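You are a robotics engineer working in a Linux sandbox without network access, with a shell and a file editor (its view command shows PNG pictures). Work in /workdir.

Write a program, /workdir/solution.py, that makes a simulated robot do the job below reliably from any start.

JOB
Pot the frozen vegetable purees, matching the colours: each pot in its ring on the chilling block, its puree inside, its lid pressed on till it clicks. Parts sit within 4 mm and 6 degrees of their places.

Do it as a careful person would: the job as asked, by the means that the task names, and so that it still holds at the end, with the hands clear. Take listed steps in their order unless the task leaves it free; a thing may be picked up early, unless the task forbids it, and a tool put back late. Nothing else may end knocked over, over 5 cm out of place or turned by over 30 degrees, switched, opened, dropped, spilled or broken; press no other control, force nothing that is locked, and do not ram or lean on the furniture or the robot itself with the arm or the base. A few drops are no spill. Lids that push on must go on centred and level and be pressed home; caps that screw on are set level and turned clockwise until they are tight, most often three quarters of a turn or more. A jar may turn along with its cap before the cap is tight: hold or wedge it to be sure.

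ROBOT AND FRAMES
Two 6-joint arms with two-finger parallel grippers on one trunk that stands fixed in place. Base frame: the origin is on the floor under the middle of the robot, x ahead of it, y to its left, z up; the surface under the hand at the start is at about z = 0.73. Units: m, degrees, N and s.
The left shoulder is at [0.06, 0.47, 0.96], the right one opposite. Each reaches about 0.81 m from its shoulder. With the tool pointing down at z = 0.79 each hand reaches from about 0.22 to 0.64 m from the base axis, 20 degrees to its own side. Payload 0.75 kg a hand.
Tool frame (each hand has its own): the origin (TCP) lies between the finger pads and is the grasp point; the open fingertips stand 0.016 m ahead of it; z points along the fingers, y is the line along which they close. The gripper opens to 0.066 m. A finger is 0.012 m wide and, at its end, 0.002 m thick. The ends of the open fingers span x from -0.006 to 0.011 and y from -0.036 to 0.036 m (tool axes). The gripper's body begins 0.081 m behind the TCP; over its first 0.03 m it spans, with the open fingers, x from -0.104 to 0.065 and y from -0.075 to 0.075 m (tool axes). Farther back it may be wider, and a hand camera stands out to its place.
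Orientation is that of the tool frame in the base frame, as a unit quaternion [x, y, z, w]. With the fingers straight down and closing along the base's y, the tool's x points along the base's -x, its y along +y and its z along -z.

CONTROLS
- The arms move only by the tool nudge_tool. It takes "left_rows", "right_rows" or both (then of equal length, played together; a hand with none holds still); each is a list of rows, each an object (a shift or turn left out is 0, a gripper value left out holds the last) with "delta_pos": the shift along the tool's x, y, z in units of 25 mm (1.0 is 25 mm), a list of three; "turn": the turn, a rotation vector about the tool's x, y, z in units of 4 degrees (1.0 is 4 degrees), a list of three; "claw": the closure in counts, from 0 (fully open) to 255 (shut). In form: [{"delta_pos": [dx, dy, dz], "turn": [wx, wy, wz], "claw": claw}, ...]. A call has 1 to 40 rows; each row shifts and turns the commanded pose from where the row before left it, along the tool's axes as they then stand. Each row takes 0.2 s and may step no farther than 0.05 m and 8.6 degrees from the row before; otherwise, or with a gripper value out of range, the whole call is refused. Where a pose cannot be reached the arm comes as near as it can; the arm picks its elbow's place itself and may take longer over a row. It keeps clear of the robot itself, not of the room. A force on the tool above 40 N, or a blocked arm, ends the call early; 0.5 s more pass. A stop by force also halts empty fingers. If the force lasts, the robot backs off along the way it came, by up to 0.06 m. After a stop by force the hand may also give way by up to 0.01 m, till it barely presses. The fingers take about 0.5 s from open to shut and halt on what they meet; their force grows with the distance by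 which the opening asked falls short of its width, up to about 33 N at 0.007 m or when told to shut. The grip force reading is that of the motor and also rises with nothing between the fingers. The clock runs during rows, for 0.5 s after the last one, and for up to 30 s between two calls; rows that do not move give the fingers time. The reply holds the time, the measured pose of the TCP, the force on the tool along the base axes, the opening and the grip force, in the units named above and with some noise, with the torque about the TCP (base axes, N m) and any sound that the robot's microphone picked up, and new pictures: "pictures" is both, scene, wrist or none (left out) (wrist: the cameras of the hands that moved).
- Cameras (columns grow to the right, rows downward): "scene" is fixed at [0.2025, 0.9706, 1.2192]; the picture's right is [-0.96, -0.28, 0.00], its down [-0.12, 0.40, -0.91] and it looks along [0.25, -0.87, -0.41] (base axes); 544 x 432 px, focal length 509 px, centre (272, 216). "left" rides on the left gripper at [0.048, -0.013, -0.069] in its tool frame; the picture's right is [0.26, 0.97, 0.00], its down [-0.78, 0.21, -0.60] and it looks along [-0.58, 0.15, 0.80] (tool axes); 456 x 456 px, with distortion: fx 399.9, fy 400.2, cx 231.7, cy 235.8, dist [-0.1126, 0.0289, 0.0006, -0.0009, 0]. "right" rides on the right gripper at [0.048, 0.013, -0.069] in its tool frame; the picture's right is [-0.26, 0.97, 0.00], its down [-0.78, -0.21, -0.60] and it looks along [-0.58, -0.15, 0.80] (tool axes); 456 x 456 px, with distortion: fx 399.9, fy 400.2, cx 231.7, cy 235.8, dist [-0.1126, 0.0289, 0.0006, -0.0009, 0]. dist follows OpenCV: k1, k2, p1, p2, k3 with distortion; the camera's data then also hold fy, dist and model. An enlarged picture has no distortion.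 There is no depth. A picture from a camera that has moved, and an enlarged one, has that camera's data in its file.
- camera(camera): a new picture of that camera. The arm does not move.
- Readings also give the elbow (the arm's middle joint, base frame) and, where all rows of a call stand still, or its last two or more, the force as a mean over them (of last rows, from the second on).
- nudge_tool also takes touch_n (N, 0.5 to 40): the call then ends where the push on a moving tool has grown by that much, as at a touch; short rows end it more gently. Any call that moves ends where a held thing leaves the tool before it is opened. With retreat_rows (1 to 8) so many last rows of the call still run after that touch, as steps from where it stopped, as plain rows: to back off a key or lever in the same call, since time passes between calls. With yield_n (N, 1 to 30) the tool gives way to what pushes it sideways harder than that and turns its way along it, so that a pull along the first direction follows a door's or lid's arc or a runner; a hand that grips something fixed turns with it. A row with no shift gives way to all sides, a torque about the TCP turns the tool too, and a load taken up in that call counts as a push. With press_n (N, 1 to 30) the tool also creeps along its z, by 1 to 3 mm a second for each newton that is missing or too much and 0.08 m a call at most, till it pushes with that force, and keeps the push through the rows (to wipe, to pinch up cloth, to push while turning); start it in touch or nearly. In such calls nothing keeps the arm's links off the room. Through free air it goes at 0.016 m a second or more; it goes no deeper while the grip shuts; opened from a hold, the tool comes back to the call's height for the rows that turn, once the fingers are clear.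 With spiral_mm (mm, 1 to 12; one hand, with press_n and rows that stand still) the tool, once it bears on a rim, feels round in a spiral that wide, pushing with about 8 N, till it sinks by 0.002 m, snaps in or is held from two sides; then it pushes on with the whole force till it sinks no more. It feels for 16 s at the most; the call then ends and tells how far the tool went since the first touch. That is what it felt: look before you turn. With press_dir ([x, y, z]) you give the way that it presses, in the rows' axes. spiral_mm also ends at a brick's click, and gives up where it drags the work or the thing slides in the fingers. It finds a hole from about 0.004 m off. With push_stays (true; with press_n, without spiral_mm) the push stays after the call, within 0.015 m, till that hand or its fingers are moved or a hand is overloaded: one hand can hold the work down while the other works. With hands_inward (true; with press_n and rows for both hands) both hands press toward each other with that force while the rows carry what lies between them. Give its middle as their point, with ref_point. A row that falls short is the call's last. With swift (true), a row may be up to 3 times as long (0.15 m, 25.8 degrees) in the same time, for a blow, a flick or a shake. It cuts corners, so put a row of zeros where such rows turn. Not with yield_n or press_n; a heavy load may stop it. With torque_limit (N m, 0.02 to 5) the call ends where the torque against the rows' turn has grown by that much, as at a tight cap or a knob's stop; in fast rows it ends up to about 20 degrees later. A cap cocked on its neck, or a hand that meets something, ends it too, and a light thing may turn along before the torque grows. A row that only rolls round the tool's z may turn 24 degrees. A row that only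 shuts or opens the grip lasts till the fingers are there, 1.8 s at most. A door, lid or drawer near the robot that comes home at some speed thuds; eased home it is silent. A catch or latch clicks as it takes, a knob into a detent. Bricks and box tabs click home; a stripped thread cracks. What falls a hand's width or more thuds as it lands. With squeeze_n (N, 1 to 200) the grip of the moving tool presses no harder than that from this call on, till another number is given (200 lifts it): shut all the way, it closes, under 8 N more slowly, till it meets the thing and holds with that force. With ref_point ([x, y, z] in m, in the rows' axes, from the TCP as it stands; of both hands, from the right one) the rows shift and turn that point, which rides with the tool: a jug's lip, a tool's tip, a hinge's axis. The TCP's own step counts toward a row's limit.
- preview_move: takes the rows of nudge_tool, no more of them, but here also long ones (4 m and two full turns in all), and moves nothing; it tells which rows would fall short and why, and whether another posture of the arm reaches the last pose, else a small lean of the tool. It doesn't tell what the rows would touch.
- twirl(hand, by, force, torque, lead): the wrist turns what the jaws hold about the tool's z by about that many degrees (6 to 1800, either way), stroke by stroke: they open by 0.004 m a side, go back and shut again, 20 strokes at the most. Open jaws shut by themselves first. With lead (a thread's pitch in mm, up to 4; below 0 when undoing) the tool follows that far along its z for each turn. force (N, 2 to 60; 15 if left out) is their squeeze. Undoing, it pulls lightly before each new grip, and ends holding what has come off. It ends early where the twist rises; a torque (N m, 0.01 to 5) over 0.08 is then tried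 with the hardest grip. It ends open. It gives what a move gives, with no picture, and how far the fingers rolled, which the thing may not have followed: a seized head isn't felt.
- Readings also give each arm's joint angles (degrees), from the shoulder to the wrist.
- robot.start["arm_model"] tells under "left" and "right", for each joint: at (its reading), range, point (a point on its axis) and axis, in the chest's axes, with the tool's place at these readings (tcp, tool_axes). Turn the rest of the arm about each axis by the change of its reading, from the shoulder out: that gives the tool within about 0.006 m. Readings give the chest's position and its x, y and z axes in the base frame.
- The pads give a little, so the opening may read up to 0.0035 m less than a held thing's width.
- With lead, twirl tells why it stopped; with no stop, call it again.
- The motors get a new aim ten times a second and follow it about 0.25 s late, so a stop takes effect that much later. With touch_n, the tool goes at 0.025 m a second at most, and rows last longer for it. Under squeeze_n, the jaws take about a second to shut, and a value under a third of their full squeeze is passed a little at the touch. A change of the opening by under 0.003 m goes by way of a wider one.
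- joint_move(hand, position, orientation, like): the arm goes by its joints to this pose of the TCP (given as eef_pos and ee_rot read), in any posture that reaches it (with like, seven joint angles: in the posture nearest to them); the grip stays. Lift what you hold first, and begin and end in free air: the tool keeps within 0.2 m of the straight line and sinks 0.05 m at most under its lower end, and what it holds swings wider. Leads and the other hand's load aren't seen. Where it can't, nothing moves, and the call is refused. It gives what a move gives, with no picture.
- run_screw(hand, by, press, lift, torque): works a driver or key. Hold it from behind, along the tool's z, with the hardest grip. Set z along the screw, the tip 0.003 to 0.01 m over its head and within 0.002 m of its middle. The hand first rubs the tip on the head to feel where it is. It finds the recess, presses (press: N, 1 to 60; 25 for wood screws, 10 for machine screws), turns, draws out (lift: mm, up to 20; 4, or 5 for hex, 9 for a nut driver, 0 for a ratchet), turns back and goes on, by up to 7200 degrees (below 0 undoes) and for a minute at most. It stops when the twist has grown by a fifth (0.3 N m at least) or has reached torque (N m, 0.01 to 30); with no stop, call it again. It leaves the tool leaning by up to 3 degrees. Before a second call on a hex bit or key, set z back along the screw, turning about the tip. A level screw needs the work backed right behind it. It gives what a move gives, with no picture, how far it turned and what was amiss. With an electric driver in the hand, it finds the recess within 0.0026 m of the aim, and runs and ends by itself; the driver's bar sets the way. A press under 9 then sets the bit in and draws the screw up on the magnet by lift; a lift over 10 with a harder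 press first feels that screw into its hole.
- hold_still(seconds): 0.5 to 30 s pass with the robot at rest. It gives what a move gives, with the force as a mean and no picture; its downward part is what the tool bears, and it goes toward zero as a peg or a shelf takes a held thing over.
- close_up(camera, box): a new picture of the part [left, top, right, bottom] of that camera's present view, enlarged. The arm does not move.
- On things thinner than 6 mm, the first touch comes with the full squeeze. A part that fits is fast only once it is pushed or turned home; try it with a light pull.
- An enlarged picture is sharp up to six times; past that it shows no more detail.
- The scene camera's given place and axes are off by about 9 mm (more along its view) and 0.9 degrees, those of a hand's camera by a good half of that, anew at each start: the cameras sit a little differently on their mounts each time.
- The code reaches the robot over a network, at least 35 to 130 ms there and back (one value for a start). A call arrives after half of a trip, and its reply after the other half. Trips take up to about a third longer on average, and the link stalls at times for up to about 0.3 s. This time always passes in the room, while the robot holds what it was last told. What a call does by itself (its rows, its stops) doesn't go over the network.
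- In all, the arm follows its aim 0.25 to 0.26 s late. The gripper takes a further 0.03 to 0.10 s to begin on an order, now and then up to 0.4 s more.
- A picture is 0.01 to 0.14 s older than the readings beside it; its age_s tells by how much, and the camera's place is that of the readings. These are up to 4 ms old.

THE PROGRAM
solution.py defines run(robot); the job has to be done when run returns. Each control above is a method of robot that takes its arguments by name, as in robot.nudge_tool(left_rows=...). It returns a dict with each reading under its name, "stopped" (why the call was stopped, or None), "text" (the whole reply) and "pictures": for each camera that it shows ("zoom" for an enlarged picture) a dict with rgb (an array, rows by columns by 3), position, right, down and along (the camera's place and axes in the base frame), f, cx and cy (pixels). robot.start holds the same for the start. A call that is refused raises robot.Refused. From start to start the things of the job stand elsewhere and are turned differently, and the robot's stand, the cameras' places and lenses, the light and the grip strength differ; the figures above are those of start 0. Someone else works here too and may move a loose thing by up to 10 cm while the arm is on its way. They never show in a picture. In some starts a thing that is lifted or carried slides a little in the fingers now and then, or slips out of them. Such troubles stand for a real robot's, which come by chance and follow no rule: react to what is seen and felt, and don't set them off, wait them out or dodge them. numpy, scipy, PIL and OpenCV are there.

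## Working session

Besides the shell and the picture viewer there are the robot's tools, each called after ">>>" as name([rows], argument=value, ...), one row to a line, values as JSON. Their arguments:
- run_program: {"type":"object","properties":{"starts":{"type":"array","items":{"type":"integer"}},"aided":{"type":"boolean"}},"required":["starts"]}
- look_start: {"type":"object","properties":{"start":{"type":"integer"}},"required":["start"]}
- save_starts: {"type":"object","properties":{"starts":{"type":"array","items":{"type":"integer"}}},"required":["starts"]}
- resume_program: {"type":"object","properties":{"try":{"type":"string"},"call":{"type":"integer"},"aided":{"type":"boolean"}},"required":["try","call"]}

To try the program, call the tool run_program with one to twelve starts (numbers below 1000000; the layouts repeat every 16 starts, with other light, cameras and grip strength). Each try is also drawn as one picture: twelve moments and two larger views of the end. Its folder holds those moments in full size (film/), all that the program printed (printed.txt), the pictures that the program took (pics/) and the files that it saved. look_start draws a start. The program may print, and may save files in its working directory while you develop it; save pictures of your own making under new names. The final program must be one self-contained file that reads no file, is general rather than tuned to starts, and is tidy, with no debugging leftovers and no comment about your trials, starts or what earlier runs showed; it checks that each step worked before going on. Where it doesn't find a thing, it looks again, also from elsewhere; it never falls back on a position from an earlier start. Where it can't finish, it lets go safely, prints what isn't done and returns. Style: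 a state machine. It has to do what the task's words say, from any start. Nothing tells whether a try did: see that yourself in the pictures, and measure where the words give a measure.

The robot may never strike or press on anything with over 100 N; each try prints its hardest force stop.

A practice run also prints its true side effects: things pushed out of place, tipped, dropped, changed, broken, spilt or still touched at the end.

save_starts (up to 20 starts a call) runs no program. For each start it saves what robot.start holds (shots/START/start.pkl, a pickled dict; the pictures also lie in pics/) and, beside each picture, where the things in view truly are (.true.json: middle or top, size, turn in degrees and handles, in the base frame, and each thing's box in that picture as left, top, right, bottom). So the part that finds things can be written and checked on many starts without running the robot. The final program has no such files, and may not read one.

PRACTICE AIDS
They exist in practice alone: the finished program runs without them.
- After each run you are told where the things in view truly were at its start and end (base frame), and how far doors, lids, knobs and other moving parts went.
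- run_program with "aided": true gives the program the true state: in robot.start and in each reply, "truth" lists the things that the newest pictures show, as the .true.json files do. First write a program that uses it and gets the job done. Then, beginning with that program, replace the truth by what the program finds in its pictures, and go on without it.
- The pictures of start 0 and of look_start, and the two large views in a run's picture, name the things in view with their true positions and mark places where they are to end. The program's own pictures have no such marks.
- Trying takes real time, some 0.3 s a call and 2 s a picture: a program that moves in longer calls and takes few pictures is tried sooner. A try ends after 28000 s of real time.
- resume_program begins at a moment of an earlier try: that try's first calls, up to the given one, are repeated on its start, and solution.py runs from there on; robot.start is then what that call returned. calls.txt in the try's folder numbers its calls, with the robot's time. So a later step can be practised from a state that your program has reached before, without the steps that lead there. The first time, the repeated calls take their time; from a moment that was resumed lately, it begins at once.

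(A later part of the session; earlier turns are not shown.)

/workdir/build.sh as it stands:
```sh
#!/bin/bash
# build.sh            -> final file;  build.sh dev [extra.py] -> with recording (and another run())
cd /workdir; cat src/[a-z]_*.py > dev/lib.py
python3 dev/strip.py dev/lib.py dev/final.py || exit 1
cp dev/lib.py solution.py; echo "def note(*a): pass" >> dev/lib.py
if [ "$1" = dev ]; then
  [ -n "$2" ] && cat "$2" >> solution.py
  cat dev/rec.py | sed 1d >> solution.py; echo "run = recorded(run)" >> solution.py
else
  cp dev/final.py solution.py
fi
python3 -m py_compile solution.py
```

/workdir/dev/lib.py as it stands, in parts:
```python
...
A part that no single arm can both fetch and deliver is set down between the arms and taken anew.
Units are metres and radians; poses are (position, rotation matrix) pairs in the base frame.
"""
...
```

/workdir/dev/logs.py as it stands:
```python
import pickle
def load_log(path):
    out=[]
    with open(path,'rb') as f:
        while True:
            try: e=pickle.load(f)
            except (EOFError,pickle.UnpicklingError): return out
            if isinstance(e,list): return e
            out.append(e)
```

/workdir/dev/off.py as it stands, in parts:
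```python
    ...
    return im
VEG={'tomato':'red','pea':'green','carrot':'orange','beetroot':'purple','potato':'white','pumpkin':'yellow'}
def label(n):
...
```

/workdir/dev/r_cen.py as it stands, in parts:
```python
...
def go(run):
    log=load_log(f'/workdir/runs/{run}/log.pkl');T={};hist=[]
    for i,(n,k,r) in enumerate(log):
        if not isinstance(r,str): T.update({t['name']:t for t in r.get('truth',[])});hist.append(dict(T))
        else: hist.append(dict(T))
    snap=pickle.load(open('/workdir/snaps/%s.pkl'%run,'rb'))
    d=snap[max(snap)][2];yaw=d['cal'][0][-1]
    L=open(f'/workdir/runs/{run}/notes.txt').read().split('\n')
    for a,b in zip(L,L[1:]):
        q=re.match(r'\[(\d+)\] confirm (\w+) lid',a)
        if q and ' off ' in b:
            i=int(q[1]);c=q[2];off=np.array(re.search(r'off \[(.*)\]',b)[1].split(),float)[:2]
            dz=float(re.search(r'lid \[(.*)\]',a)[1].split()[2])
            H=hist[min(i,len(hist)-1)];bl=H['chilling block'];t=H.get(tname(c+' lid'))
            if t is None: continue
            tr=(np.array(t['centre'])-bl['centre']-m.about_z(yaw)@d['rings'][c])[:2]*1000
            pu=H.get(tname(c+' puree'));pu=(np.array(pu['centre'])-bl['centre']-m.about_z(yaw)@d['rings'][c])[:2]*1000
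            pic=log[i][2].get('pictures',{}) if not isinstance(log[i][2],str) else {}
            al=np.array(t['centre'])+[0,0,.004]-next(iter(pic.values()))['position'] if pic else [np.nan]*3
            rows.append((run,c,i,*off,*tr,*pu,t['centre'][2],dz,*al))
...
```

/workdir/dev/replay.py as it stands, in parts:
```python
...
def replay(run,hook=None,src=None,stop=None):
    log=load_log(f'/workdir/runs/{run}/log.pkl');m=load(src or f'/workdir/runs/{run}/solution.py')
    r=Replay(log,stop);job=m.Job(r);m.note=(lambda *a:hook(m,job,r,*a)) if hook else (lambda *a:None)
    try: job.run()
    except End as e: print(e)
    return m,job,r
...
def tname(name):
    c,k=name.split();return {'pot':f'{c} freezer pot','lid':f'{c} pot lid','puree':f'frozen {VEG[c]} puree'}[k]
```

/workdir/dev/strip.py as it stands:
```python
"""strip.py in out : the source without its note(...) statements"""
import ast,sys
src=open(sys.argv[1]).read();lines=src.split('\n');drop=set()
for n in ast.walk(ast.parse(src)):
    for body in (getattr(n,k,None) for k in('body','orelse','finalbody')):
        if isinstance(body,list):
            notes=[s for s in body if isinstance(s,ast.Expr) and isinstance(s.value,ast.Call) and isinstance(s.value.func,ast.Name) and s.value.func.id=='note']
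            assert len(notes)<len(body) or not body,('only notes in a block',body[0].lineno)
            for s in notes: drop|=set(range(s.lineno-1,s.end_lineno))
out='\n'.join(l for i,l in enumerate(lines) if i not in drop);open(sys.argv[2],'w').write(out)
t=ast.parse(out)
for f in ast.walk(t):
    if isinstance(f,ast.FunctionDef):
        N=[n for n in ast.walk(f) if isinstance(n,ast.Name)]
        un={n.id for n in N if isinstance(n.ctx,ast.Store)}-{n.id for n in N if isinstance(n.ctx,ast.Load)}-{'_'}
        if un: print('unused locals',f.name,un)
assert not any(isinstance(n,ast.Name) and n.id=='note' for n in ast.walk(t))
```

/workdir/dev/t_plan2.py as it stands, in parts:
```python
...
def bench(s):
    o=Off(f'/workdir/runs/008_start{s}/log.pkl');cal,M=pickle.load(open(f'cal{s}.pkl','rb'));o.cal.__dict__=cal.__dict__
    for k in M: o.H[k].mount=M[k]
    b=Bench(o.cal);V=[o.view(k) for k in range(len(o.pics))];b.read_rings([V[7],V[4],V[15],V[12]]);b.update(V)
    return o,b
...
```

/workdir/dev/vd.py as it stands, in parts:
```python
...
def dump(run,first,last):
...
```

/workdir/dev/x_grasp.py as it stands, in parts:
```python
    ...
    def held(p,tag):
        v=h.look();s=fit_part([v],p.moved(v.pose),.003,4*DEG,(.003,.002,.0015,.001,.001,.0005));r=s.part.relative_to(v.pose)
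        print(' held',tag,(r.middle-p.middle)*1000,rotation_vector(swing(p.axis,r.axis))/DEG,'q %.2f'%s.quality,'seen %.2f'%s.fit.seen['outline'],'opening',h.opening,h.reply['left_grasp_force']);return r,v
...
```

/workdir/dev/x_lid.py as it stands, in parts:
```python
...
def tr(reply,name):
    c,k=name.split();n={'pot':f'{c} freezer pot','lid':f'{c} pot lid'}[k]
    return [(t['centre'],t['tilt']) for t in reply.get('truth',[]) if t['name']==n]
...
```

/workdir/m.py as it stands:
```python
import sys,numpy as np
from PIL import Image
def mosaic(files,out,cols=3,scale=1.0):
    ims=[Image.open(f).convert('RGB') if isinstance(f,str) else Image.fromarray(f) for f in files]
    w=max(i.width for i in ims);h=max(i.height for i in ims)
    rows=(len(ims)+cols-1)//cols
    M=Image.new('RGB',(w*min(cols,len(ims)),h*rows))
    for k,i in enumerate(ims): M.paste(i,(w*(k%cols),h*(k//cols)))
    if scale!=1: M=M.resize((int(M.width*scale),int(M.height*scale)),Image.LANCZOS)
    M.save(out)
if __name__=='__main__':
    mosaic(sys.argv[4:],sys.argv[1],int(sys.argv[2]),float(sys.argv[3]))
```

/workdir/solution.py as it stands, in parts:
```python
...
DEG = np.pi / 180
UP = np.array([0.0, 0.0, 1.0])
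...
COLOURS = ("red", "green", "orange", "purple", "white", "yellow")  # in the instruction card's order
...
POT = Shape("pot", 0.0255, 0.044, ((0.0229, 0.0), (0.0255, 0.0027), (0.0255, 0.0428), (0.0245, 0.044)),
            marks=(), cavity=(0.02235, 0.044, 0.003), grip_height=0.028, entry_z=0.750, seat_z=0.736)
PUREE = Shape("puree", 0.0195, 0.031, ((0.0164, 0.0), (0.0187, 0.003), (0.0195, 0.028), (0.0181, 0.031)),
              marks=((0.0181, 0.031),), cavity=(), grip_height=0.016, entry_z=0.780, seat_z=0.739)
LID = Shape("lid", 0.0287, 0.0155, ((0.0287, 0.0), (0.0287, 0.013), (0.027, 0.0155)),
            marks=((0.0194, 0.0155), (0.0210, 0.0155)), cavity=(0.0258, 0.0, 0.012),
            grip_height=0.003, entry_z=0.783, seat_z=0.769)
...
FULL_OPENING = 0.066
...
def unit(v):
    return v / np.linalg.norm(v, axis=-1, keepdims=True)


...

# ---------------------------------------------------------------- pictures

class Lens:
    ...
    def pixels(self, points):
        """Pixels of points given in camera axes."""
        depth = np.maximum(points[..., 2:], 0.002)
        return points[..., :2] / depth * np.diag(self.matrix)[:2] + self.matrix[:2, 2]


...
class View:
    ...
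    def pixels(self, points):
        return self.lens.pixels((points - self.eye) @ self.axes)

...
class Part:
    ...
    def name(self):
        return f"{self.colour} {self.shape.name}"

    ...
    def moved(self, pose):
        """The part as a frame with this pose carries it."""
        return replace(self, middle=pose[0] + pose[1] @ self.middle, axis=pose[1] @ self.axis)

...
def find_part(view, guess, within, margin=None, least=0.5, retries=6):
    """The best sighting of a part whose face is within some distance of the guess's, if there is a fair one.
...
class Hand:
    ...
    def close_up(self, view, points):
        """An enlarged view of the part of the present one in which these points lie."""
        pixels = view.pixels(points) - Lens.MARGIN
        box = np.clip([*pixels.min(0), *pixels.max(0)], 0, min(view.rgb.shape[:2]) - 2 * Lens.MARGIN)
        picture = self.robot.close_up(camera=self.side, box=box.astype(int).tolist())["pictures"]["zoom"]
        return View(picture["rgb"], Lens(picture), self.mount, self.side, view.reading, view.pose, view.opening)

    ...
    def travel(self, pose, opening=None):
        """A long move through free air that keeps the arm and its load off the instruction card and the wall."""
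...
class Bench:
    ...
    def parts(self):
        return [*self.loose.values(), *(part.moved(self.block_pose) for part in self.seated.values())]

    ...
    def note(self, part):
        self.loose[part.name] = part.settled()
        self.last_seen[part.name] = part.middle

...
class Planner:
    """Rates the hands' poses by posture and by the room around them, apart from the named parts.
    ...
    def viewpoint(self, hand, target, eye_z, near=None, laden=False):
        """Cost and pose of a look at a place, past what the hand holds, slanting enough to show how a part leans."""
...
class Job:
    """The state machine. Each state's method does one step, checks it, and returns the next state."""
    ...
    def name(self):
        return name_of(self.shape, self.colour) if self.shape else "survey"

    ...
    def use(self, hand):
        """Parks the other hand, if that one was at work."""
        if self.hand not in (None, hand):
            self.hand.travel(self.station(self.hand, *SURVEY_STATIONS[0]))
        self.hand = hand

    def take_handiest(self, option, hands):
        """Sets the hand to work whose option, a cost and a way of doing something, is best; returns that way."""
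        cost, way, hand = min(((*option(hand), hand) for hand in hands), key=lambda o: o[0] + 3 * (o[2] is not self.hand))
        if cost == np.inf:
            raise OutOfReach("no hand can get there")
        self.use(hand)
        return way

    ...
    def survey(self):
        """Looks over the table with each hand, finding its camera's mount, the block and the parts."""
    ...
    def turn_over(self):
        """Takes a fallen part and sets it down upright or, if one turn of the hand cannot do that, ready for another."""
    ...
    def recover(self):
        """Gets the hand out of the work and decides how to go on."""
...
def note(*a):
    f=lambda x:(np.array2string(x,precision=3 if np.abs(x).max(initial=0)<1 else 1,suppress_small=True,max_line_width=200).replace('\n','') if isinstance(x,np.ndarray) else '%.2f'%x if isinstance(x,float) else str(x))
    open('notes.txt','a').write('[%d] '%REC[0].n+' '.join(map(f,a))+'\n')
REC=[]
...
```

View /workdir/v/a.png

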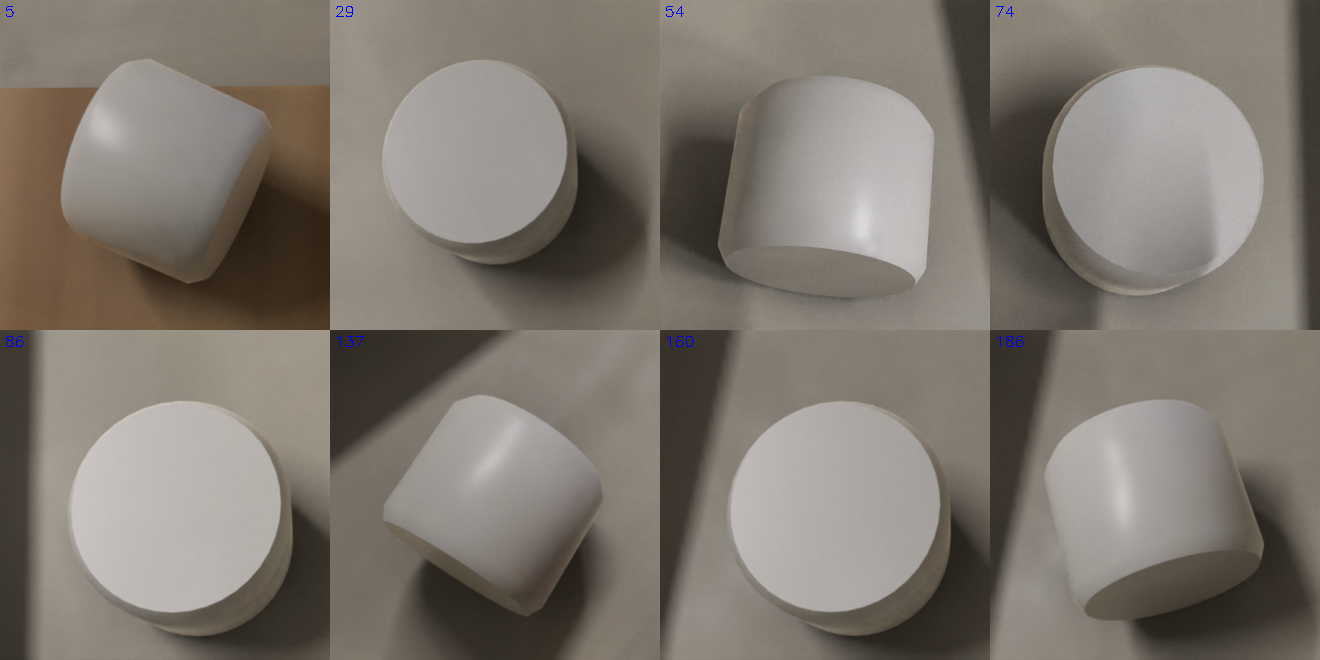

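```bash
cd /workdir/dev; cat > x_lay.py <<'E'


import pickle, os
VEG = {'red':'tomato','green':'pea','orange':'carrot','purple':'beetroot','white':'potato','yellow':'pumpkin'}
def tname(name):
    c, k = name.split(); return {'pot': f'{c} freezer pot', 'lid': f'{c} pot lid', 'puree': f'frozen {VEG[c]} puree'}[k]
def shoot(job, place, eye_z, zoom, axis, unlike=()):
    hand = None
    planner = Planner(job.bench, shunned=unlike)
    pose = job.take_handiest(lambda hand: planner.viewpoint(hand, place, eye_z), job.hands); hand = job.hand
    hand.travel(pose, FULL_OPENING)
    r = job.robot.camera(camera=hand.side); view = hand.view((r["pictures"][hand.side]["rgb"], hand.reading, hand.opening))
    T = {t["name"]: t for t in r["truth"]}; t = T.get(tname(job.name))
    d = dict(pic=r["pictures"][hand.side], mount=view.mount, side=view.side, reading=view.reading, pose=view.pose, opening=view.opening, truth=T, name=job.name, axis=axis,
             block=job.calibration.block.copy(), parts=[(p.shape.name, p.middle, p.axis, p.colour) for p in job.bench.parts() if p.name != job.name], call=REC[0].n, eye_z=eye_z)
    if zoom and t:
        u, v = view.pixels(np.array(t["centre"])) - 20; h = 400 * 1.9 * job.shape.radius / np.linalg.norm(view.eye - t["centre"])
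        u, v = np.clip([u, v], h, 456 - h)
        d["zoom"] = job.robot.close_up(camera=hand.side, box=[int(u - h), int(v - h), int(u + h), int(v + h)])["pictures"]["zoom"]
    pickle.dump(d, open("lay.pkl", "ab"))
    return t, view
def _run(job):
    number = int(os.getcwd().split("start")[-1])
    job.survey()
    others = [c for c in COLOURS if c != "white"]
    for job.shape, job.colour in ((PUREE, others[number % 5]), (LID, COLOURS[number % 6]), (POT, COLOURS[(number + 2) % 6]), (PUREE, "white")):
        if job.name not in job.bench.loose: continue
        part = job.bench.loose[job.name]; axis, place = part.axis, part.middle; flipped = True
        for step in range(6):
            try:
                t, view = shoot(job, place, 1.05, False, axis) if step else shoot(job, place, 0.96, False, axis)
                if t is None: note("!!! lost", job.name); break
                place = np.array(t["centre"]); tilt = t["tilt"]
                axis = unit(axis * [1, 1, 0]) if 45 < tilt < 135 else axis if step == 0 else UP * (1 if tilt < 90 else -1)
                note("state", job.name, step, place, tilt)
                t, view = shoot(job, place, 0.90, True, axis)
                if step: shoot(job, place, 0.90, True, axis, [job.hand.pose] * 3)
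                sighting = find_part(view, Part(job.shape, place, axis, job.colour), 0.012, margin=0 if 45 < tilt < 135 else None)
                part = sighting.part if sighting else Part(job.shape, place, axis, job.colour)
                job.bench.note(part)
                flipped &= tilt < 135
                if tilt < 45 and not flipped or step == 5: break
                job.origin = replace(part, axis=-part.axis) if flipped else part
                release = job.release
                def watch():
                    global LANDED; LANDED = job.held.moved(job.hand.pose); note("  landed", LANDED.middle, LANDED.tilt / DEG, LANDED.bottom, job.hand.reply[f"{job.hand.side}_force"]); release()
                job.release = watch
                try: job.turn_over()
                finally: del job.release
                axis, place = LANDED.axis * (-1 if flipped else 1), LANDED.middle
            except (Trouble, job.robot.Refused) as trouble:
                print(job.name, trouble); job.recover()
    job.use(None)
Job.run = _run
E
../build.sh dev x_lay.py 2>&1 || ../build.sh dev /workdir/dev/x_lay.py; tail -3 ../solution.py; grep -c "def shoot" ../solution.py
```

```text
cat: x_lay.py: No such file or directory
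    open('notes.txt','a').write('[%d] '%REC[0].n+' '.join(map(f,a))+'\n')
REC=[]
run = recorded(run)
0
```

```bash
cd /workdir; ./build.sh dev dev/x_lay.py; grep -c "def shoot" solution.py
```

```text
1
```

>>> run_program(starts=[0,1,2,3,5,10], aided=true)

```text
start 0: the program ran to its end; ended at 940 s after 478 calls; force stops 0; side effects: none; picture: runs/029_start0/film.png
truly, at the start (base frame, m): chilling block middle [0.53, 0.0, 0.74], turned -90.0 degrees; orange freezer pot middle [0.632, 0.284, 0.761], turned 42.0 degrees; frozen carrot puree middle [0.4, 0.077, 0.745], turned 176.0 degrees; green freezer pot middle [0.754, 0.276, 0.752], turned 87.0 degrees; frozen pea puree middle [0.595, -0.341, 0.754], turned 99.0 degrees; red freezer pot middle [0.599, 0.197, 0.761], turned -46.0 degrees; frozen tomato puree middle [0.418, 0.227, 0.754], turned 103.0 degrees; yellow freezer pot middle [0.565, 0.383, 0.761], turned -5.0 degrees; frozen pumpkin puree middle [0.493, 0.484, 0.745], turned -127.0 degrees; white freezer pot middle [0.682, 0.457, 0.757], turned -99.0 degrees; frozen potato puree middle [0.503, -0.422, 0.754], turned 104.0 degrees; purple freezer pot middle [0.374, 0.324, 0.757], turned 33.0 degrees; frozen beetroot puree middle [0.323, 0.006, 0.745], turned -178.0 degrees; orange pot lid middle [0.669, -0.468, 0.742], turned 18.0 degrees; green pot lid middle [0.398, -0.15, 0.743], turned 175.0 degrees; red pot lid middle [0.537, -0.179, 0.747], turned -24.0 degrees
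truly, at the end (base frame, m): chilling block middle [0.53, 0.0, 0.74], turned -90.0 degrees; orange freezer pot middle [0.273, -0.087, 0.752], turned -117.0 degrees; frozen carrot puree middle [0.4, 0.077, 0.745], turned 176.0 degrees; green freezer pot middle [0.754, 0.276, 0.752], turned 87.0 degrees; frozen pea puree middle [0.595, -0.341, 0.754], turned 99.0 degrees; red freezer pot middle [0.599, 0.197, 0.761], turned -46.0 degrees; frozen tomato puree middle [0.272, 0.164, 0.745], turned -173.0 degrees; yellow freezer pot middle [0.565, 0.383, 0.761], turned -5.0 degrees; frozen pumpkin puree middle [0.493, 0.484, 0.745], turned -127.0 degrees; white freezer pot middle [0.682, 0.457, 0.757], turned -99.0 degrees; frozen potato puree middle [0.315, -0.299, 0.745], turned 63.0 degrees; purple freezer pot middle [0.374, 0.324, 0.757], turned 33.0 degrees; frozen beetroot puree middle [0.323, 0.006, 0.745], turned -178.0 degrees; orange pot lid middle [0.669, -0.468, 0.742], turned 18.0 degrees; green pot lid middle [0.398, -0.15, 0.743], turned 175.0 degrees; red pot lid middle [0.537, -0.179, 0.747], turned -24.0 degrees
[241] !!! red lid it does not show under the hand | real 722 s, cpu 75 s, calls 478

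start 1: the program ran to its end; ended at 802 s after 463 calls; force stops 0; side effects: none; picture: runs/029_start1/film.png
truly, at the start (base frame, m): chilling block middle [0.53, 0.0, 0.74], turned -90.0 degrees; orange freezer pot middle [0.515, 0.498, 0.752], turned 25.0 degrees; frozen carrot puree middle [0.376, 0.006, 0.745], turned -96.0 degrees; green freezer pot middle [0.761, 0.351, 0.752], turned 53.0 degrees; frozen pea puree middle [0.374, -0.255, 0.75], turned -127.0 degrees; red freezer pot middle [0.539, 0.169, 0.761], turned -91.0 degrees; frozen tomato puree middle [0.369, 0.079, 0.745], turned -176.0 degrees; yellow freezer pot middle [0.649, 0.514, 0.752], turned 42.0 degrees; frozen pumpkin puree middle [0.621, 0.299, 0.754], turned -36.0 degrees; white freezer pot middle [0.53, 0.335, 0.761], turned -13.0 degrees; frozen potato puree middle [0.446, -0.35, 0.754], turned 52.0 degrees; purple freezer pot middle [0.438, 0.313, 0.761], turned -109.0 degrees; frozen beetroot puree middle [0.724, 0.258, 0.745], turned -23.0 degrees; orange pot lid middle [0.527, -0.429, 0.747], turned -25.0 degrees; green pot lid middle [0.718, -0.527, 0.738], turned 48.0 degrees; red pot lid middle [0.695, -0.278, 0.743], turned -8.0 degrees
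truly, at the end (base frame, m): chilling block middle [0.53, 0.0, 0.74], turned -90.0 degrees; orange freezer pot middle [0.515, 0.498, 0.752], turned 25.0 degrees; frozen carrot puree middle [0.376, 0.006, 0.745], turned -96.0 degrees; green freezer pot middle [0.761, 0.351, 0.752], turned 53.0 degrees; frozen pea puree middle [0.268, 0.122, 0.749], turned 29.0 degrees; red freezer pot middle [0.54, 0.169, 0.761], turned -91.0 degrees; frozen tomato puree middle [0.369, 0.079, 0.745], turned -176.0 degrees; yellow freezer pot middle [0.649, 0.514, 0.752], turned 42.0 degrees; frozen pumpkin puree middle [0.622, 0.299, 0.754], turned -36.0 degrees; white freezer pot middle [0.531, 0.335, 0.761], turned -13.0 degrees; frozen potato puree middle [0.329, -0.193, 0.745], turned 106.0 degrees; purple freezer pot middle [0.481, 0.233, 0.761], turned 82.0 degrees; frozen beetroot puree middle [0.724, 0.258, 0.745], turned -23.0 degrees; orange pot lid middle [0.527, -0.429, 0.747], turned -25.0 degrees; green pot lid middle [0.718, -0.527, 0.738], turned 48.0 degrees; red pot lid middle [0.695, -0.278, 0.743], turned -8.0 degrees
[231] !!! green lid it does not show under the hand | real 663 s, cpu 74 s, calls 463

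start 2: the program ran to its end; ended at 709 s after 430 calls; force stops 0; side effects: none; picture: runs/029_start2/film.png
truly, at the start (base frame, m): chilling block middle [0.555, 0.015, 0.74], turned -88.0 degrees; orange freezer pot middle [0.246, 0.306, 0.752], turned -13.0 degrees; frozen carrot puree middle [0.402, 0.035, 0.745], turned 12.0 degrees; green freezer pot middle [0.624, 0.52, 0.752], turned -95.0 degrees; frozen pea puree middle [0.338, -0.462, 0.745], turned 58.0 degrees; red freezer pot middle [0.514, 0.274, 0.761], turned 104.0 degrees; frozen tomato puree middle [0.637, 0.239, 0.754], turned 87.0 degrees; yellow freezer pot middle [0.639, 0.314, 0.761], turned 79.0 degrees; frozen pumpkin puree middle [0.519, 0.483, 0.745], turned 123.0 degrees; white freezer pot middle [0.748, 0.347, 0.752], turned -129.0 degrees; frozen potato puree middle [0.334, 0.02, 0.745], turned 21.0 degrees; purple freezer pot middle [0.368, 0.214, 0.756], turned -124.0 degrees; frozen beetroot puree middle [0.434, 0.414, 0.754], turned 97.0 degrees; orange pot lid middle [0.632, -0.557, 0.738], turned 91.0 degrees; green pot lid middle [0.399, -0.152, 0.743], turned 44.0 degrees; red pot lid middle [0.653, -0.405, 0.747], turned -114.0 degrees
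truly, at the end (base frame, m): 
[428] !!! lost white puree | real 611 s, cpu 71 s, calls 430

start 3: the program ran to its end; ended at 840 s after 436 calls; force stops 0; side effects: none; picture: runs/029_start3/film.png
truly, at the start (base frame, m): chilling block middle [0.524, 0.006, 0.74], turned -81.0 degrees; orange freezer pot middle [0.547, 0.463, 0.757], turned 108.0 degrees; frozen carrot puree middle [0.367, -0.166, 0.745], turned -80.0 degrees; green freezer pot middle [0.339, 0.248, 0.752], turned 126.0 degrees; frozen pea puree middle [0.458, -0.51, 0.745], turned 18.0 degrees; red freezer pot middle [0.298, 0.029, 0.752], turned -12.0 degrees; frozen tomato puree middle [0.561, 0.208, 0.754], turned 115.0 degrees; yellow freezer pot middle [0.737, 0.304, 0.752], turned -150.0 degrees; frozen pumpkin puree middle [0.375, 0.404, 0.75], turned -3.0 degrees; white freezer pot middle [0.78, 0.427, 0.752], turned 108.0 degrees; frozen potato puree middle [0.374, -0.047, 0.745], turned -56.0 degrees; purple freezer pot middle [0.489, 0.237, 0.761], turned -66.0 degrees; frozen beetroot puree middle [0.325, 0.121, 0.745], turned 138.0 degrees; orange pot lid middle [0.643, -0.515, 0.738], turned 45.0 degrees; green pot lid middle [0.613, -0.389, 0.747], turned -163.0 degrees; red pot lid middle [0.332, -0.282, 0.738], turned -112.0 degrees
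truly, at the end (base frame, m): chilling block middle [0.524, 0.006, 0.74], turned -81.0 degrees; orange freezer pot middle [0.548, 0.463, 0.757], turned 110.0 degrees; frozen carrot puree middle [0.367, -0.166, 0.745], turned -80.0 degrees; green freezer pot middle [0.339, 0.248, 0.752], turned 126.0 degrees; frozen pea puree middle [0.458, -0.51, 0.745], turned 18.0 degrees; red freezer pot middle [0.298, 0.029, 0.752], turned -12.0 degrees; frozen tomato puree middle [0.562, 0.206, 0.754], turned 115.0 degrees; yellow freezer pot middle [0.378, 0.078, 0.752], turned 133.0 degrees; frozen pumpkin puree middle [0.375, 0.403, 0.75], turned -3.0 degrees; white freezer pot middle [0.78, 0.427, 0.752], turned 108.0 degrees; frozen potato puree middle [0.388, 0.003, 0.749], turned -143.0 degrees; purple freezer pot middle [0.491, 0.235, 0.761], turned -66.0 degrees; frozen beetroot puree middle [0.484, -0.263, 0.754], turned 75.0 degrees; orange pot lid middle [0.643, -0.515, 0.738], turned 45.0 degrees; green pot lid middle [0.622, -0.385, 0.747], turned -164.0 degrees; red pot lid middle [0.332, -0.282, 0.738], turned -112.0 degrees
[175] !!! lost purple lid | real 704 s, cpu 77 s, calls 436

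start 5: the program ran to its end; ended at 272 s after 132 calls; force stops 0; side effects: none; picture: runs/029_start5/film.png
truly, at the start (base frame, m): chilling block middle [0.553, 0.009, 0.74], turned -97.0 degrees; orange freezer pot middle [0.587, 0.296, 0.761], turned 10.0 degrees; frozen carrot puree middle [0.4, 0.099, 0.745], turned -123.0 degrees; green freezer pot middle [0.759, 0.282, 0.752], turned -37.0 degrees; frozen pea puree middle [0.375, -0.203, 0.75], turned 2.0 degrees; red freezer pot middle [0.425, 0.492, 0.752], turned -103.0 degrees; frozen tomato puree middle [0.618, 0.504, 0.745], turned 22.0 degrees; yellow freezer pot middle [0.479, 0.215, 0.761], turned 49.0 degrees; frozen pumpkin puree middle [0.299, 0.361, 0.745], turned -3.0 degrees; white freezer pot middle [0.73, 0.382, 0.752], turned -46.0 degrees; frozen potato puree middle [0.557, -0.169, 0.754], turned -132.0 degrees; purple freezer pot middle [0.288, 0.172, 0.752], turned 18.0 degrees; frozen beetroot puree middle [0.33, -0.007, 0.745], turned -109.0 degrees; orange pot lid middle [0.544, -0.392, 0.747], turned -126.0 degrees; green pot lid middle [0.543, -0.5, 0.738], turned -58.0 degrees; red pot lid middle [0.376, -0.112, 0.738], turned -104.0 degrees
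truly, at the end (base frame, m): 
[131] !!! lost white puree | real 265 s, cpu 41 s, calls 132

start 10: the program ran to its end; ended at 789 s after 396 calls; force stops 0; side effects: none; picture: runs/029_start10/film.png
truly, at the start (base frame, m): chilling block middle [0.53, 0.0, 0.74], turned -90.0 degrees; orange freezer pot middle [0.485, 0.312, 0.761], turned 3.0 degrees; frozen carrot puree middle [0.458, -0.463, 0.75], turned 31.0 degrees; green freezer pot middle [0.386, 0.489, 0.752], turned 166.0 degrees; frozen pea puree middle [0.772, -0.402, 0.745], turned -60.0 degrees; red freezer pot middle [0.536, 0.508, 0.752], turned -57.0 degrees; frozen tomato puree middle [0.628, 0.387, 0.754], turned -142.0 degrees; yellow freezer pot middle [0.375, 0.302, 0.758], turned 64.0 degrees; frozen pumpkin puree middle [0.315, 0.15, 0.745], turned 58.0 degrees; white freezer pot middle [0.748, 0.4, 0.752], turned -87.0 degrees; frozen potato puree middle [0.36, -0.042, 0.745], turned 109.0 degrees; purple freezer pot middle [0.66, 0.305, 0.761], turned 105.0 degrees; frozen beetroot puree middle [0.479, 0.401, 0.754], turned 62.0 degrees; orange pot lid middle [0.523, -0.175, 0.747], turned -170.0 degrees; green pot lid middle [0.336, -0.3, 0.738], turned 149.0 degrees; red pot lid middle [0.342, 0.071, 0.738], turned -157.0 degrees
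truly, at the end (base frame, m): chilling block middle [0.53, 0.0, 0.74], turned -90.0 degrees; orange freezer pot middle [0.487, 0.311, 0.761], turned 3.0 degrees; frozen carrot puree middle [0.458, -0.463, 0.75], turned 31.0 degrees; green freezer pot middle [0.386, 0.489, 0.752], turned 166.0 degrees; frozen pea puree middle [0.772, -0.402, 0.745], turned -60.0 degrees; red freezer pot middle [0.605, 0.262, 0.761], turned 154.0 degrees; frozen tomato puree middle [0.269, -0.075, 0.745], turned 73.0 degrees; yellow freezer pot middle [0.376, 0.302, 0.757], turned 64.0 degrees; white freezer pot middle [0.748, 0.4, 0.752], turned -87.0 degrees; frozen potato puree middle [0.417, 0.017, 0.745], turned 108.0 degrees; purple freezer pot middle [0.662, 0.304, 0.761], turned 105.0 degrees; frozen beetroot puree middle [0.48, 0.4, 0.754], turned 62.0 degrees; orange pot lid middle [0.523, -0.175, 0.747], turned -170.0 degrees; green pot lid middle [0.336, -0.3, 0.738], turned 149.0 degrees; red pot lid middle [0.342, 0.071, 0.738], turned -157.0 degrees; yellow pot lid middle [0.316, -0.396, 0.738], turned -6.0 degrees
[385] !!! white puree stopped in row 9 (left hand): the held thing left the tool; the commanded pose is now the measured one | real 633 s, cpu 69 s, calls 396
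```

```bash
cd /workdir/runs; for s in 0 1 2; do echo == $s; grep -E "state|turn|!!!|landed" 029_start$s/notes.txt | sed -E 's/ +/ /g; s/cost //; s/\] tilt/] t/' | awk '{ if ($2=="turn") print "     turn",$3,$5,$6,"c",$7,"tilt",$(NF-6),$(NF-5)~/^\[/?"":$(NF-7); else if ($2=="landed") print "     landed",$6,$7,$8,$9,$10; else print}' | paste -sd' ' | sed 's/ \(\[[0-9]*\] [s!]\)/\n\1/g' | cut -c1-190; done
```

```text
== 0
[46] state red puree 0 [0.418 0.227 0.754] 0      turn left 48.00 38.00 c 14.35 tilt 94.71       landed 0.75 ] 95.15 0.73 [-3.0,
[68] state red puree 1 [ 0.329 -0.078 0.749] 88      turn right 44.00 44.00 c 2.50 tilt [ 5.04      landed 0.745] 7.40 0.73 [-2.6, -2.2,
[96] state red puree 2 [ 0.329 -0.074 0.745] 180      turn right 40.00 44.00 c 14.37 tilt [ 95.42      landed 0.749] 98.34 0.73 [-2.1, -1.2,
[124] state red puree 3 [ 0.274 -0.088 0.749] 88      turn right 18.00 16.00 c 12.37 tilt 91.31       landed 0.749] 91.47 0.73 [-2.4, -3.0,
[151] state red puree 4 [ 0.333 -0.075 0.749] 88      turn right 40.00 44.00 c 1.90 tilt [ 4.68      landed 4.93 0.73 [-2.9, -3.3, 8.2]
[179] state red puree 5 [0.272 0.164 0.745] 0
[188] state red lid 0 [ 0.537 -0.179 0.747] 0
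[193] !!! red lid it does not show under the hand
[197] state red lid 1 [ 0.537 -0.179 0.747] 0
[205] !!! red lid it does not show under the hand
[209] state red lid 2 [ 0.537 -0.179 0.747] 0
[217] !!! red lid it does not show under the hand
[221] state red lid 3 [ 0.537 -0.179 0.747] 0
[229] !!! red lid it does not show under the hand
[233] state red lid 4 [ 0.537 -0.179 0.747] 0
[241] !!! red lid it does not show under the hand
[245] state red lid 5 [ 0.537 -0.179 0.747] 0
[255] state orange pot 0 [0.632 0.284 0.761] 0      turn left 44.00 44.00 c 13.86 tilt 92.07       landed 0.757] 92.24 0.73 [-4.3, 4.5,
[282] state orange pot 1 [ 0.332 -0.082 0.756] 90      turn right 46.00 44.00 c 2.22 tilt [ 0.88      landed 0.75 ] 5.10 0.73 [-1.7,
[313] state orange pot 2 [ 0.328 -0.073 0.752] 180      turn right 44.00 38.00 c 13.97 tilt [ 97.35      landed 0.756] 98.71 0.73 [-4.1, -7.0,
[343] state orange pot 3 [ 0.334 -0.079 0.756] 90      turn right 40.00 50.00 c 1.81 tilt [ 0.32      landed 0.754] 1.00 0.73 [-5.7, -7.9,
[368] state orange pot 4 [ 0.273 -0.087 0.752] 0
[376] state white puree 0 [ 0.503 -0.422 0.754] 0      turn right 44.00 38.00 c 14.32 tilt [ 98.86      landed 0.749] 99.34 0.73 [-2.0, -2.2,
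[397] state white puree 1 [ 0.392 -0.034 0.749] 88      turn right 22.00 56.00 c 4.78 tilt [ 14.55      landed 0.747] 16.30 0.73 [-2.1, -1.8,
[421] state white puree 2 [ 0.316 -0.298 0.745] 180      turn right 40.00 38.00 c 14.70 tilt [ 102.41      landed 0.749] 103.30 0.73 [-2.1, -1.7,
[445] state white puree 3 [ 0.392 -0.03 0.749] 88      turn right 22.00 56.00 c 4.19 tilt [ 10.33      landed 0.747] 12.70 0.73 [-0.6, -0.4,
[471] state white puree 4 [ 0.315 -0.299 0.745] 0
== 1
[45] state green puree 0 [ 0.374 -0.255 0.75 ] 19      turn right 38.00 32.00 c 14.14 tilt [ 91.71      landed 92.28 0.73 [-2.4, -3.1, 6.3]
[70] state green puree 1 [0.268 0.059 0.749] 88      turn right 18.00 28.00 c 13.20 tilt [ 82.60      landed 82.91 0.73 [0.3, -0.4, 1.9]
[92] state green puree 2 [0.265 0.124 0.749] 88      turn right 30.00 28.00 c 12.78 tilt [ 94.18      landed 94.40 0.73 [0.6, 0.1, 4.9]
[118] state green puree 3 [0.265 0.121 0.749] 88      turn right 26.00 28.00 c 12.65 tilt 62.9 [      landed 90.15 0.73 [1.2, 3.3, 6.4]
[142] state green puree 4 [0.267 0.122 0.749] 88      turn right 26.00 28.00 c 12.82 tilt [ 90.29      landed 89.97 0.73 [-2.7, -4.6, 7.8]
[167] state green puree 5 [0.268 0.122 0.749] 88
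[175] state green lid 0 [ 0.718 -0.527 0.738] 0
[180] !!! green lid it does not show under the hand
[185] state green lid 1 [ 0.718 -0.527 0.738] 0
[193] !!! green lid it does not show under the hand
[197] state green lid 2 [ 0.718 -0.527 0.738] 0
[205] !!! green lid it does not show under the hand
[209] state green lid 3 [ 0.718 -0.527 0.738] 0
[218] !!! green lid it does not show under the hand
[223] state green lid 4 [ 0.718 -0.527 0.738] 0
[231] !!! green lid it does not show under the hand
[235] state green lid 5 [ 0.718 -0.527 0.738] 0
[244] state purple pot 0 [0.438 0.313 0.761] 0      turn left 50.00 38.00 c 14.35 tilt 93.34       landed 96.23 0.73 [-4.0, 4.0, 11.4]
[265] state purple pot 1 [0.301 0.193 0.756] 90      turn left 34.00 50.00 c 2.25 tilt [ 5.78      landed ] 7.22 0.74 [-4.4, 4.2,
[293] state purple pot 2 [0.479 0.235 0.761] 180      turn left 46.00 44.00 c 14.47 tilt 89.94       landed 92.76 0.73 [-4.1, 3.9, 20.7]
[320] state purple pot 3 [0.331 0.178 0.755] 91      turn left 34.00 56.00 c 2.30 tilt [ 0.44      landed 0.93 0.74 [-3.2, 1.3, 26.0]
[348] state purple pot 4 [0.481 0.233 0.761] 0
[358] state white puree 0 [ 0.446 -0.35 0.754] 0      turn right 48.00 38.00 c 14.37 tilt [ 94.48      landed 0.748] 97.45 0.73 [-3.2, -2.6,
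[377] state white puree 1 [ 0.328 -0.196 0.749] 88      turn right 44.00 44.00 c 2.13 tilt 61.3 [      landed 0.744] 4.80 0.73 [-1.4, -3.5,
[405] state white puree 2 [ 0.326 -0.196 0.745] 180      turn right 40.00 44.00 c 14.18 tilt [ 95.95      landed 0.748] 99.48 0.73 [-3.8, -2.2,
[431] state white puree 3 [ 0.331 -0.197 0.749] 88      turn right 42.00 44.00 c 2.05 tilt [ 2.54      landed 0.744] 3.38 0.73 [-3.2, -1.0,
[456] state white puree 4 [ 0.329 -0.193 0.745] 0
== 2
[45] state orange puree 0 [0.402 0.035 0.745] 0      turn right 42.00 38.00 c 14.43 tilt [ 100.25      landed 101.15 0.73 [-3.8, -5.7, 5.8]
[66] state orange puree 1 [0.27 0.109 0.749] 88      turn right 26.00 28.00 c 12.59 tilt [ 90.34      landed 90.94 0.73 [-2.8, -6.7, 5.0]
[94] state orange puree 2 [0.269 0.105 0.749] 88      turn right 22.00 28.00 c 12.71 tilt [ 86.51      landed 86.75 0.73 [-2.9, -5.4, 5.8]
[117] state orange puree 3 [0.268 0.107 0.749] 88      turn right 26.00 28.00 c 12.53 tilt [ 90.58      landed 90.65 0.73 [-2.6, -1.6, 6.5]
[143] state orange puree 4 [0.27 0.106 0.749] 88      turn right 22.00 22.00 c 12.73 tilt 92.22       landed 0.749] 92.03 0.73 [-3.1, 0.1,
[170] state orange puree 5 [ 0.405 -0.046 0.749] 88
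[179] state orange lid 0 [ 0.632 -0.557 0.738] 0
[184] !!! orange lid it does not show under the hand
[188] state orange lid 1 [ 0.632 -0.557 0.738] 0
[196] !!! orange lid it does not show under the hand
[200] state orange lid 2 [ 0.632 -0.557 0.738] 0
[208] !!! orange lid it does not show under the hand
[212] state orange lid 3 [ 0.632 -0.557 0.738] 0
[220] !!! orange lid it does not show under the hand
[224] state orange lid 4 [ 0.632 -0.557 0.738] 0
[232] !!! orange lid it does not show under the hand
[236] state orange lid 5 [ 0.632 -0.557 0.738] 0
[245] state white pot 0 [0.748 0.347 0.752] 0      turn left 38.00 44.00 c 14.64 tilt 97.91       landed 98.41 0.73 [-3.3, 3.0, 9.6]
[269] state white pot 1 [0.413 0.082 0.756] 90      turn left 40.00 44.00 c 1.95 tilt 6.25       landed 5.79 0.73 [-4.0, 3.8, 10.8]
[293] state white pot 2 [0.408 0.07 0.752] 180      turn left 44.00 38.00 c 14.26 tilt 98.58       landed 99.20 0.73 [-4.3, 3.0, 8.4]
[321] state white pot 3 [0.409 0.078 0.756] 90      turn left 40.00 44.00 c 2.03 tilt 6.83       landed 6.25 0.73 [1.5, 0.0, 11.8]
[349] state white pot 4 [0.407 0.07 0.752] 0
[357] state white puree 0 [0.334 0.02 0.745] 0      turn left 34.00 44.00 c 15.02 tilt 102.48       landed 0.75 ] 104.27 0.73 [-0.7,
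[377] state white puree 1 [ 0.268 -0.064 0.749] 88      turn left 18.00 16.00 c 12.80 tilt [ 93.23      landed 93.38 0.73 [-2.3, 4.1, 9.3]
[403] state white puree 2 [ 0.328 -0.005 0.749] 88      turn left 18.00 56.00 c 4.96 tilt [ 17.63      landed 17.40 0.73 [-1.6, 0.9, 6.2]
[428] !!! lost white puree
```

```bash
cd /workdir/dev; cat > r_lay.py <<'E'
import sys,re
for run in sys.argv[1:]:
    print('==',run);line=''
    for l in open(f'/workdir/runs/{run}/notes.txt'):
        w=re.sub(r'[\[\],]',' ',l).split()
        if w[1]=='state': print(line);line=f'{w[0]} {w[2]} {w[3]} ({w[5]},{w[6]}) T{w[8]}'
        elif w[1]=='turn': line+=f' | {w[2]} a{w[4][:-3]} b{w[5][:-3]} c{w[7]} tilt {w[12]}'
        elif w[1]=='landed': line+=f' -> {w[5]} F{w[9]}'
        elif w[1]=='!!!': line+=' '+' '.join(w[:12])
    print(line)
E
python3 r_lay.py 029_start3 029_start5 029_start10 | grep -v "under the hand"; python3 - <<'E'
from replay import *
from m import mosaic
ims=[]
for run,calls in (('029_start5',None),('029_start2',[428]),('029_start3',[175])):
    log=load_log(f'/workdir/runs/{run}/log.pkl')
    for c in calls or [int(l[1:l.index(']')]) for l in open(f'/workdir/runs/{run}/notes.txt') if 'lost' in l]:
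        p=list(log[c][2]['pictures'].values())[0];ims.append(p['rgb']);print(run,c,np.round(p['position'],3),len(log[c][2]['truth']))
mosaic(ims,'/workdir/v/a.png',3,.7)
E
```

```text
== 029_start3

45 purple puree (0.325,0.121) T0 | right a34 b44 c16.60 tilt 102.32 -> 102.12 F12.9
73 purple puree (0.497,-0.253) T88 | right a40 b50 c2.10 tilt 2.45 -> 2.52 F13.6
111 purple puree (0.501,-0.22) T180 | right a38 b44 c15.16 tilt 98.09 -> 99.46 F11.3
136 purple puree (0.487,-0.266) T88 | right a40 b44 c1.91 tilt 3.79 -> 3.18 F10.5
167 purple puree (0.484,-0.263) T0 175 !!! lost purple lid
179 yellow pot (0.737,0.304) T0 | left a44 b44 c14.00 tilt 92.50 -> 93.71 F11.5
200 yellow pot (0.373,0.076) T90 | left a22 b56 c3.27 tilt 11.90 -> 11.91 F14.1
225 yellow pot (0.585,0.305) T180 | left a46 b38 c14.68 tilt 96.18 -> 97.33 F12.9
253 yellow pot (0.378,0.078) T90 | left a38 b44 c2.16 tilt 8.13 -> 8.72 F10.1
282 yellow pot (0.378,0.078) T0
290 white puree (0.374,-0.047) T0 | left a34 b50 c14.82 tilt 96.24 -> 97.35 F5.6
316 white puree (0.269,-0.132) T88 | left a26 b22 c12.94 tilt 95.60 -> 95.98 F5.1
343 white puree (0.358,-0.058) T88 | right a44 b44 c2.51 tilt 3.93 -> 6.42 F8.7
372 white puree (0.391,0.007) T180 | right a38 b38 c15.13 tilt 104.27 -> 104.78 F5.4
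399 white puree (0.39,0.002) T88 | right a10 b10 c12.22 tilt 88.12 -> 88.07 F8.6
428 white puree (0.388,0.003) T88
== 029_start5

46 red puree (0.618,0.504) T0 | left a40 b38 c15.23 tilt 102.02 -> 103.03 F3.3
69 red puree (0.265,-0.091) T88 | left a18 b16 c12.60 tilt 93.66 -> 93.43 F8.9
97 red puree (0.415,0.019) T88 | right a30 b50 c2.88 tilt 11.88 -> 13.65 F5.7 123 !!! lost red puree 125 !!! lost yellow lid 128 !!! lost green pot 131 !!! lost white puree
== 029_start10

46 red puree (0.628,0.387) T0 | left a48 b38 c14.68 tilt 94.59 -> 95.21 F4.7
67 red puree (0.402,0.013) T88 | left a18 b56 c5.12 tilt 17.97 -> 18.90 F6.5
93 red puree (0.265,-0.196) T180 | left a46 b38 c14.77 tilt 96.40 -> 97.47 F5.1
123 red puree (0.267,-0.077) T88 | left a18 b16 c12.55 tilt 89.94 -> 89.82 F8.4
152 red puree (0.403,0.012) T88 | right a34 b50 c1.83 tilt 3.76 -> 5.96 F8.4
180 red puree (0.269,-0.075) T0 189 !!! lost white lid
202 red pot (0.604,0.504) T0 | left a44 b38 c13.99 tilt 98.79 -> 99.30 F7.8
228 red pot (0.401,0.015) T90 | left a10 b62 c5.79 tilt 17.31 -> 17.66 F16.8
258 red pot (0.566,0.228) T180 | left a38 b44 c14.67 tilt 98.03 -> 99.22 F6.3
284 red pot (0.401,0.015) T90 | left a10 b62 c5.57 tilt 17.15 -> 17.16 F11.5
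309 red pot (0.605,0.262) T0
317 white puree (0.36,-0.042) T0 | left a38 b44 c14.85 tilt 98.32 -> 99.79 F5.0
342 white puree (0.327,-0.009) T88 | left a14 b56 c5.61 tilt 21.93 -> 23.20 F3.8
368 white puree (0.359,-0.105) T180 | left a38 b38 c15.27 tilt 103.75 385 !!! white puree stopped in row 9 (left hand): the held
389 white puree (0.417,0.017) T0
029_start5 123 [ 0.19 -0.04  1.06] 0
029_start5 125 [ 0.69 -0.38  0.96] 0
029_start5 128 [0.7  0.31 0.95] 0
029_start5 131 [ 0.5  -0.18  0.96] 0
029_start2 428 [0.43 0.14 1.05] 0
029_start3 175 [ 0.56 -0.26  0.97] 16
```

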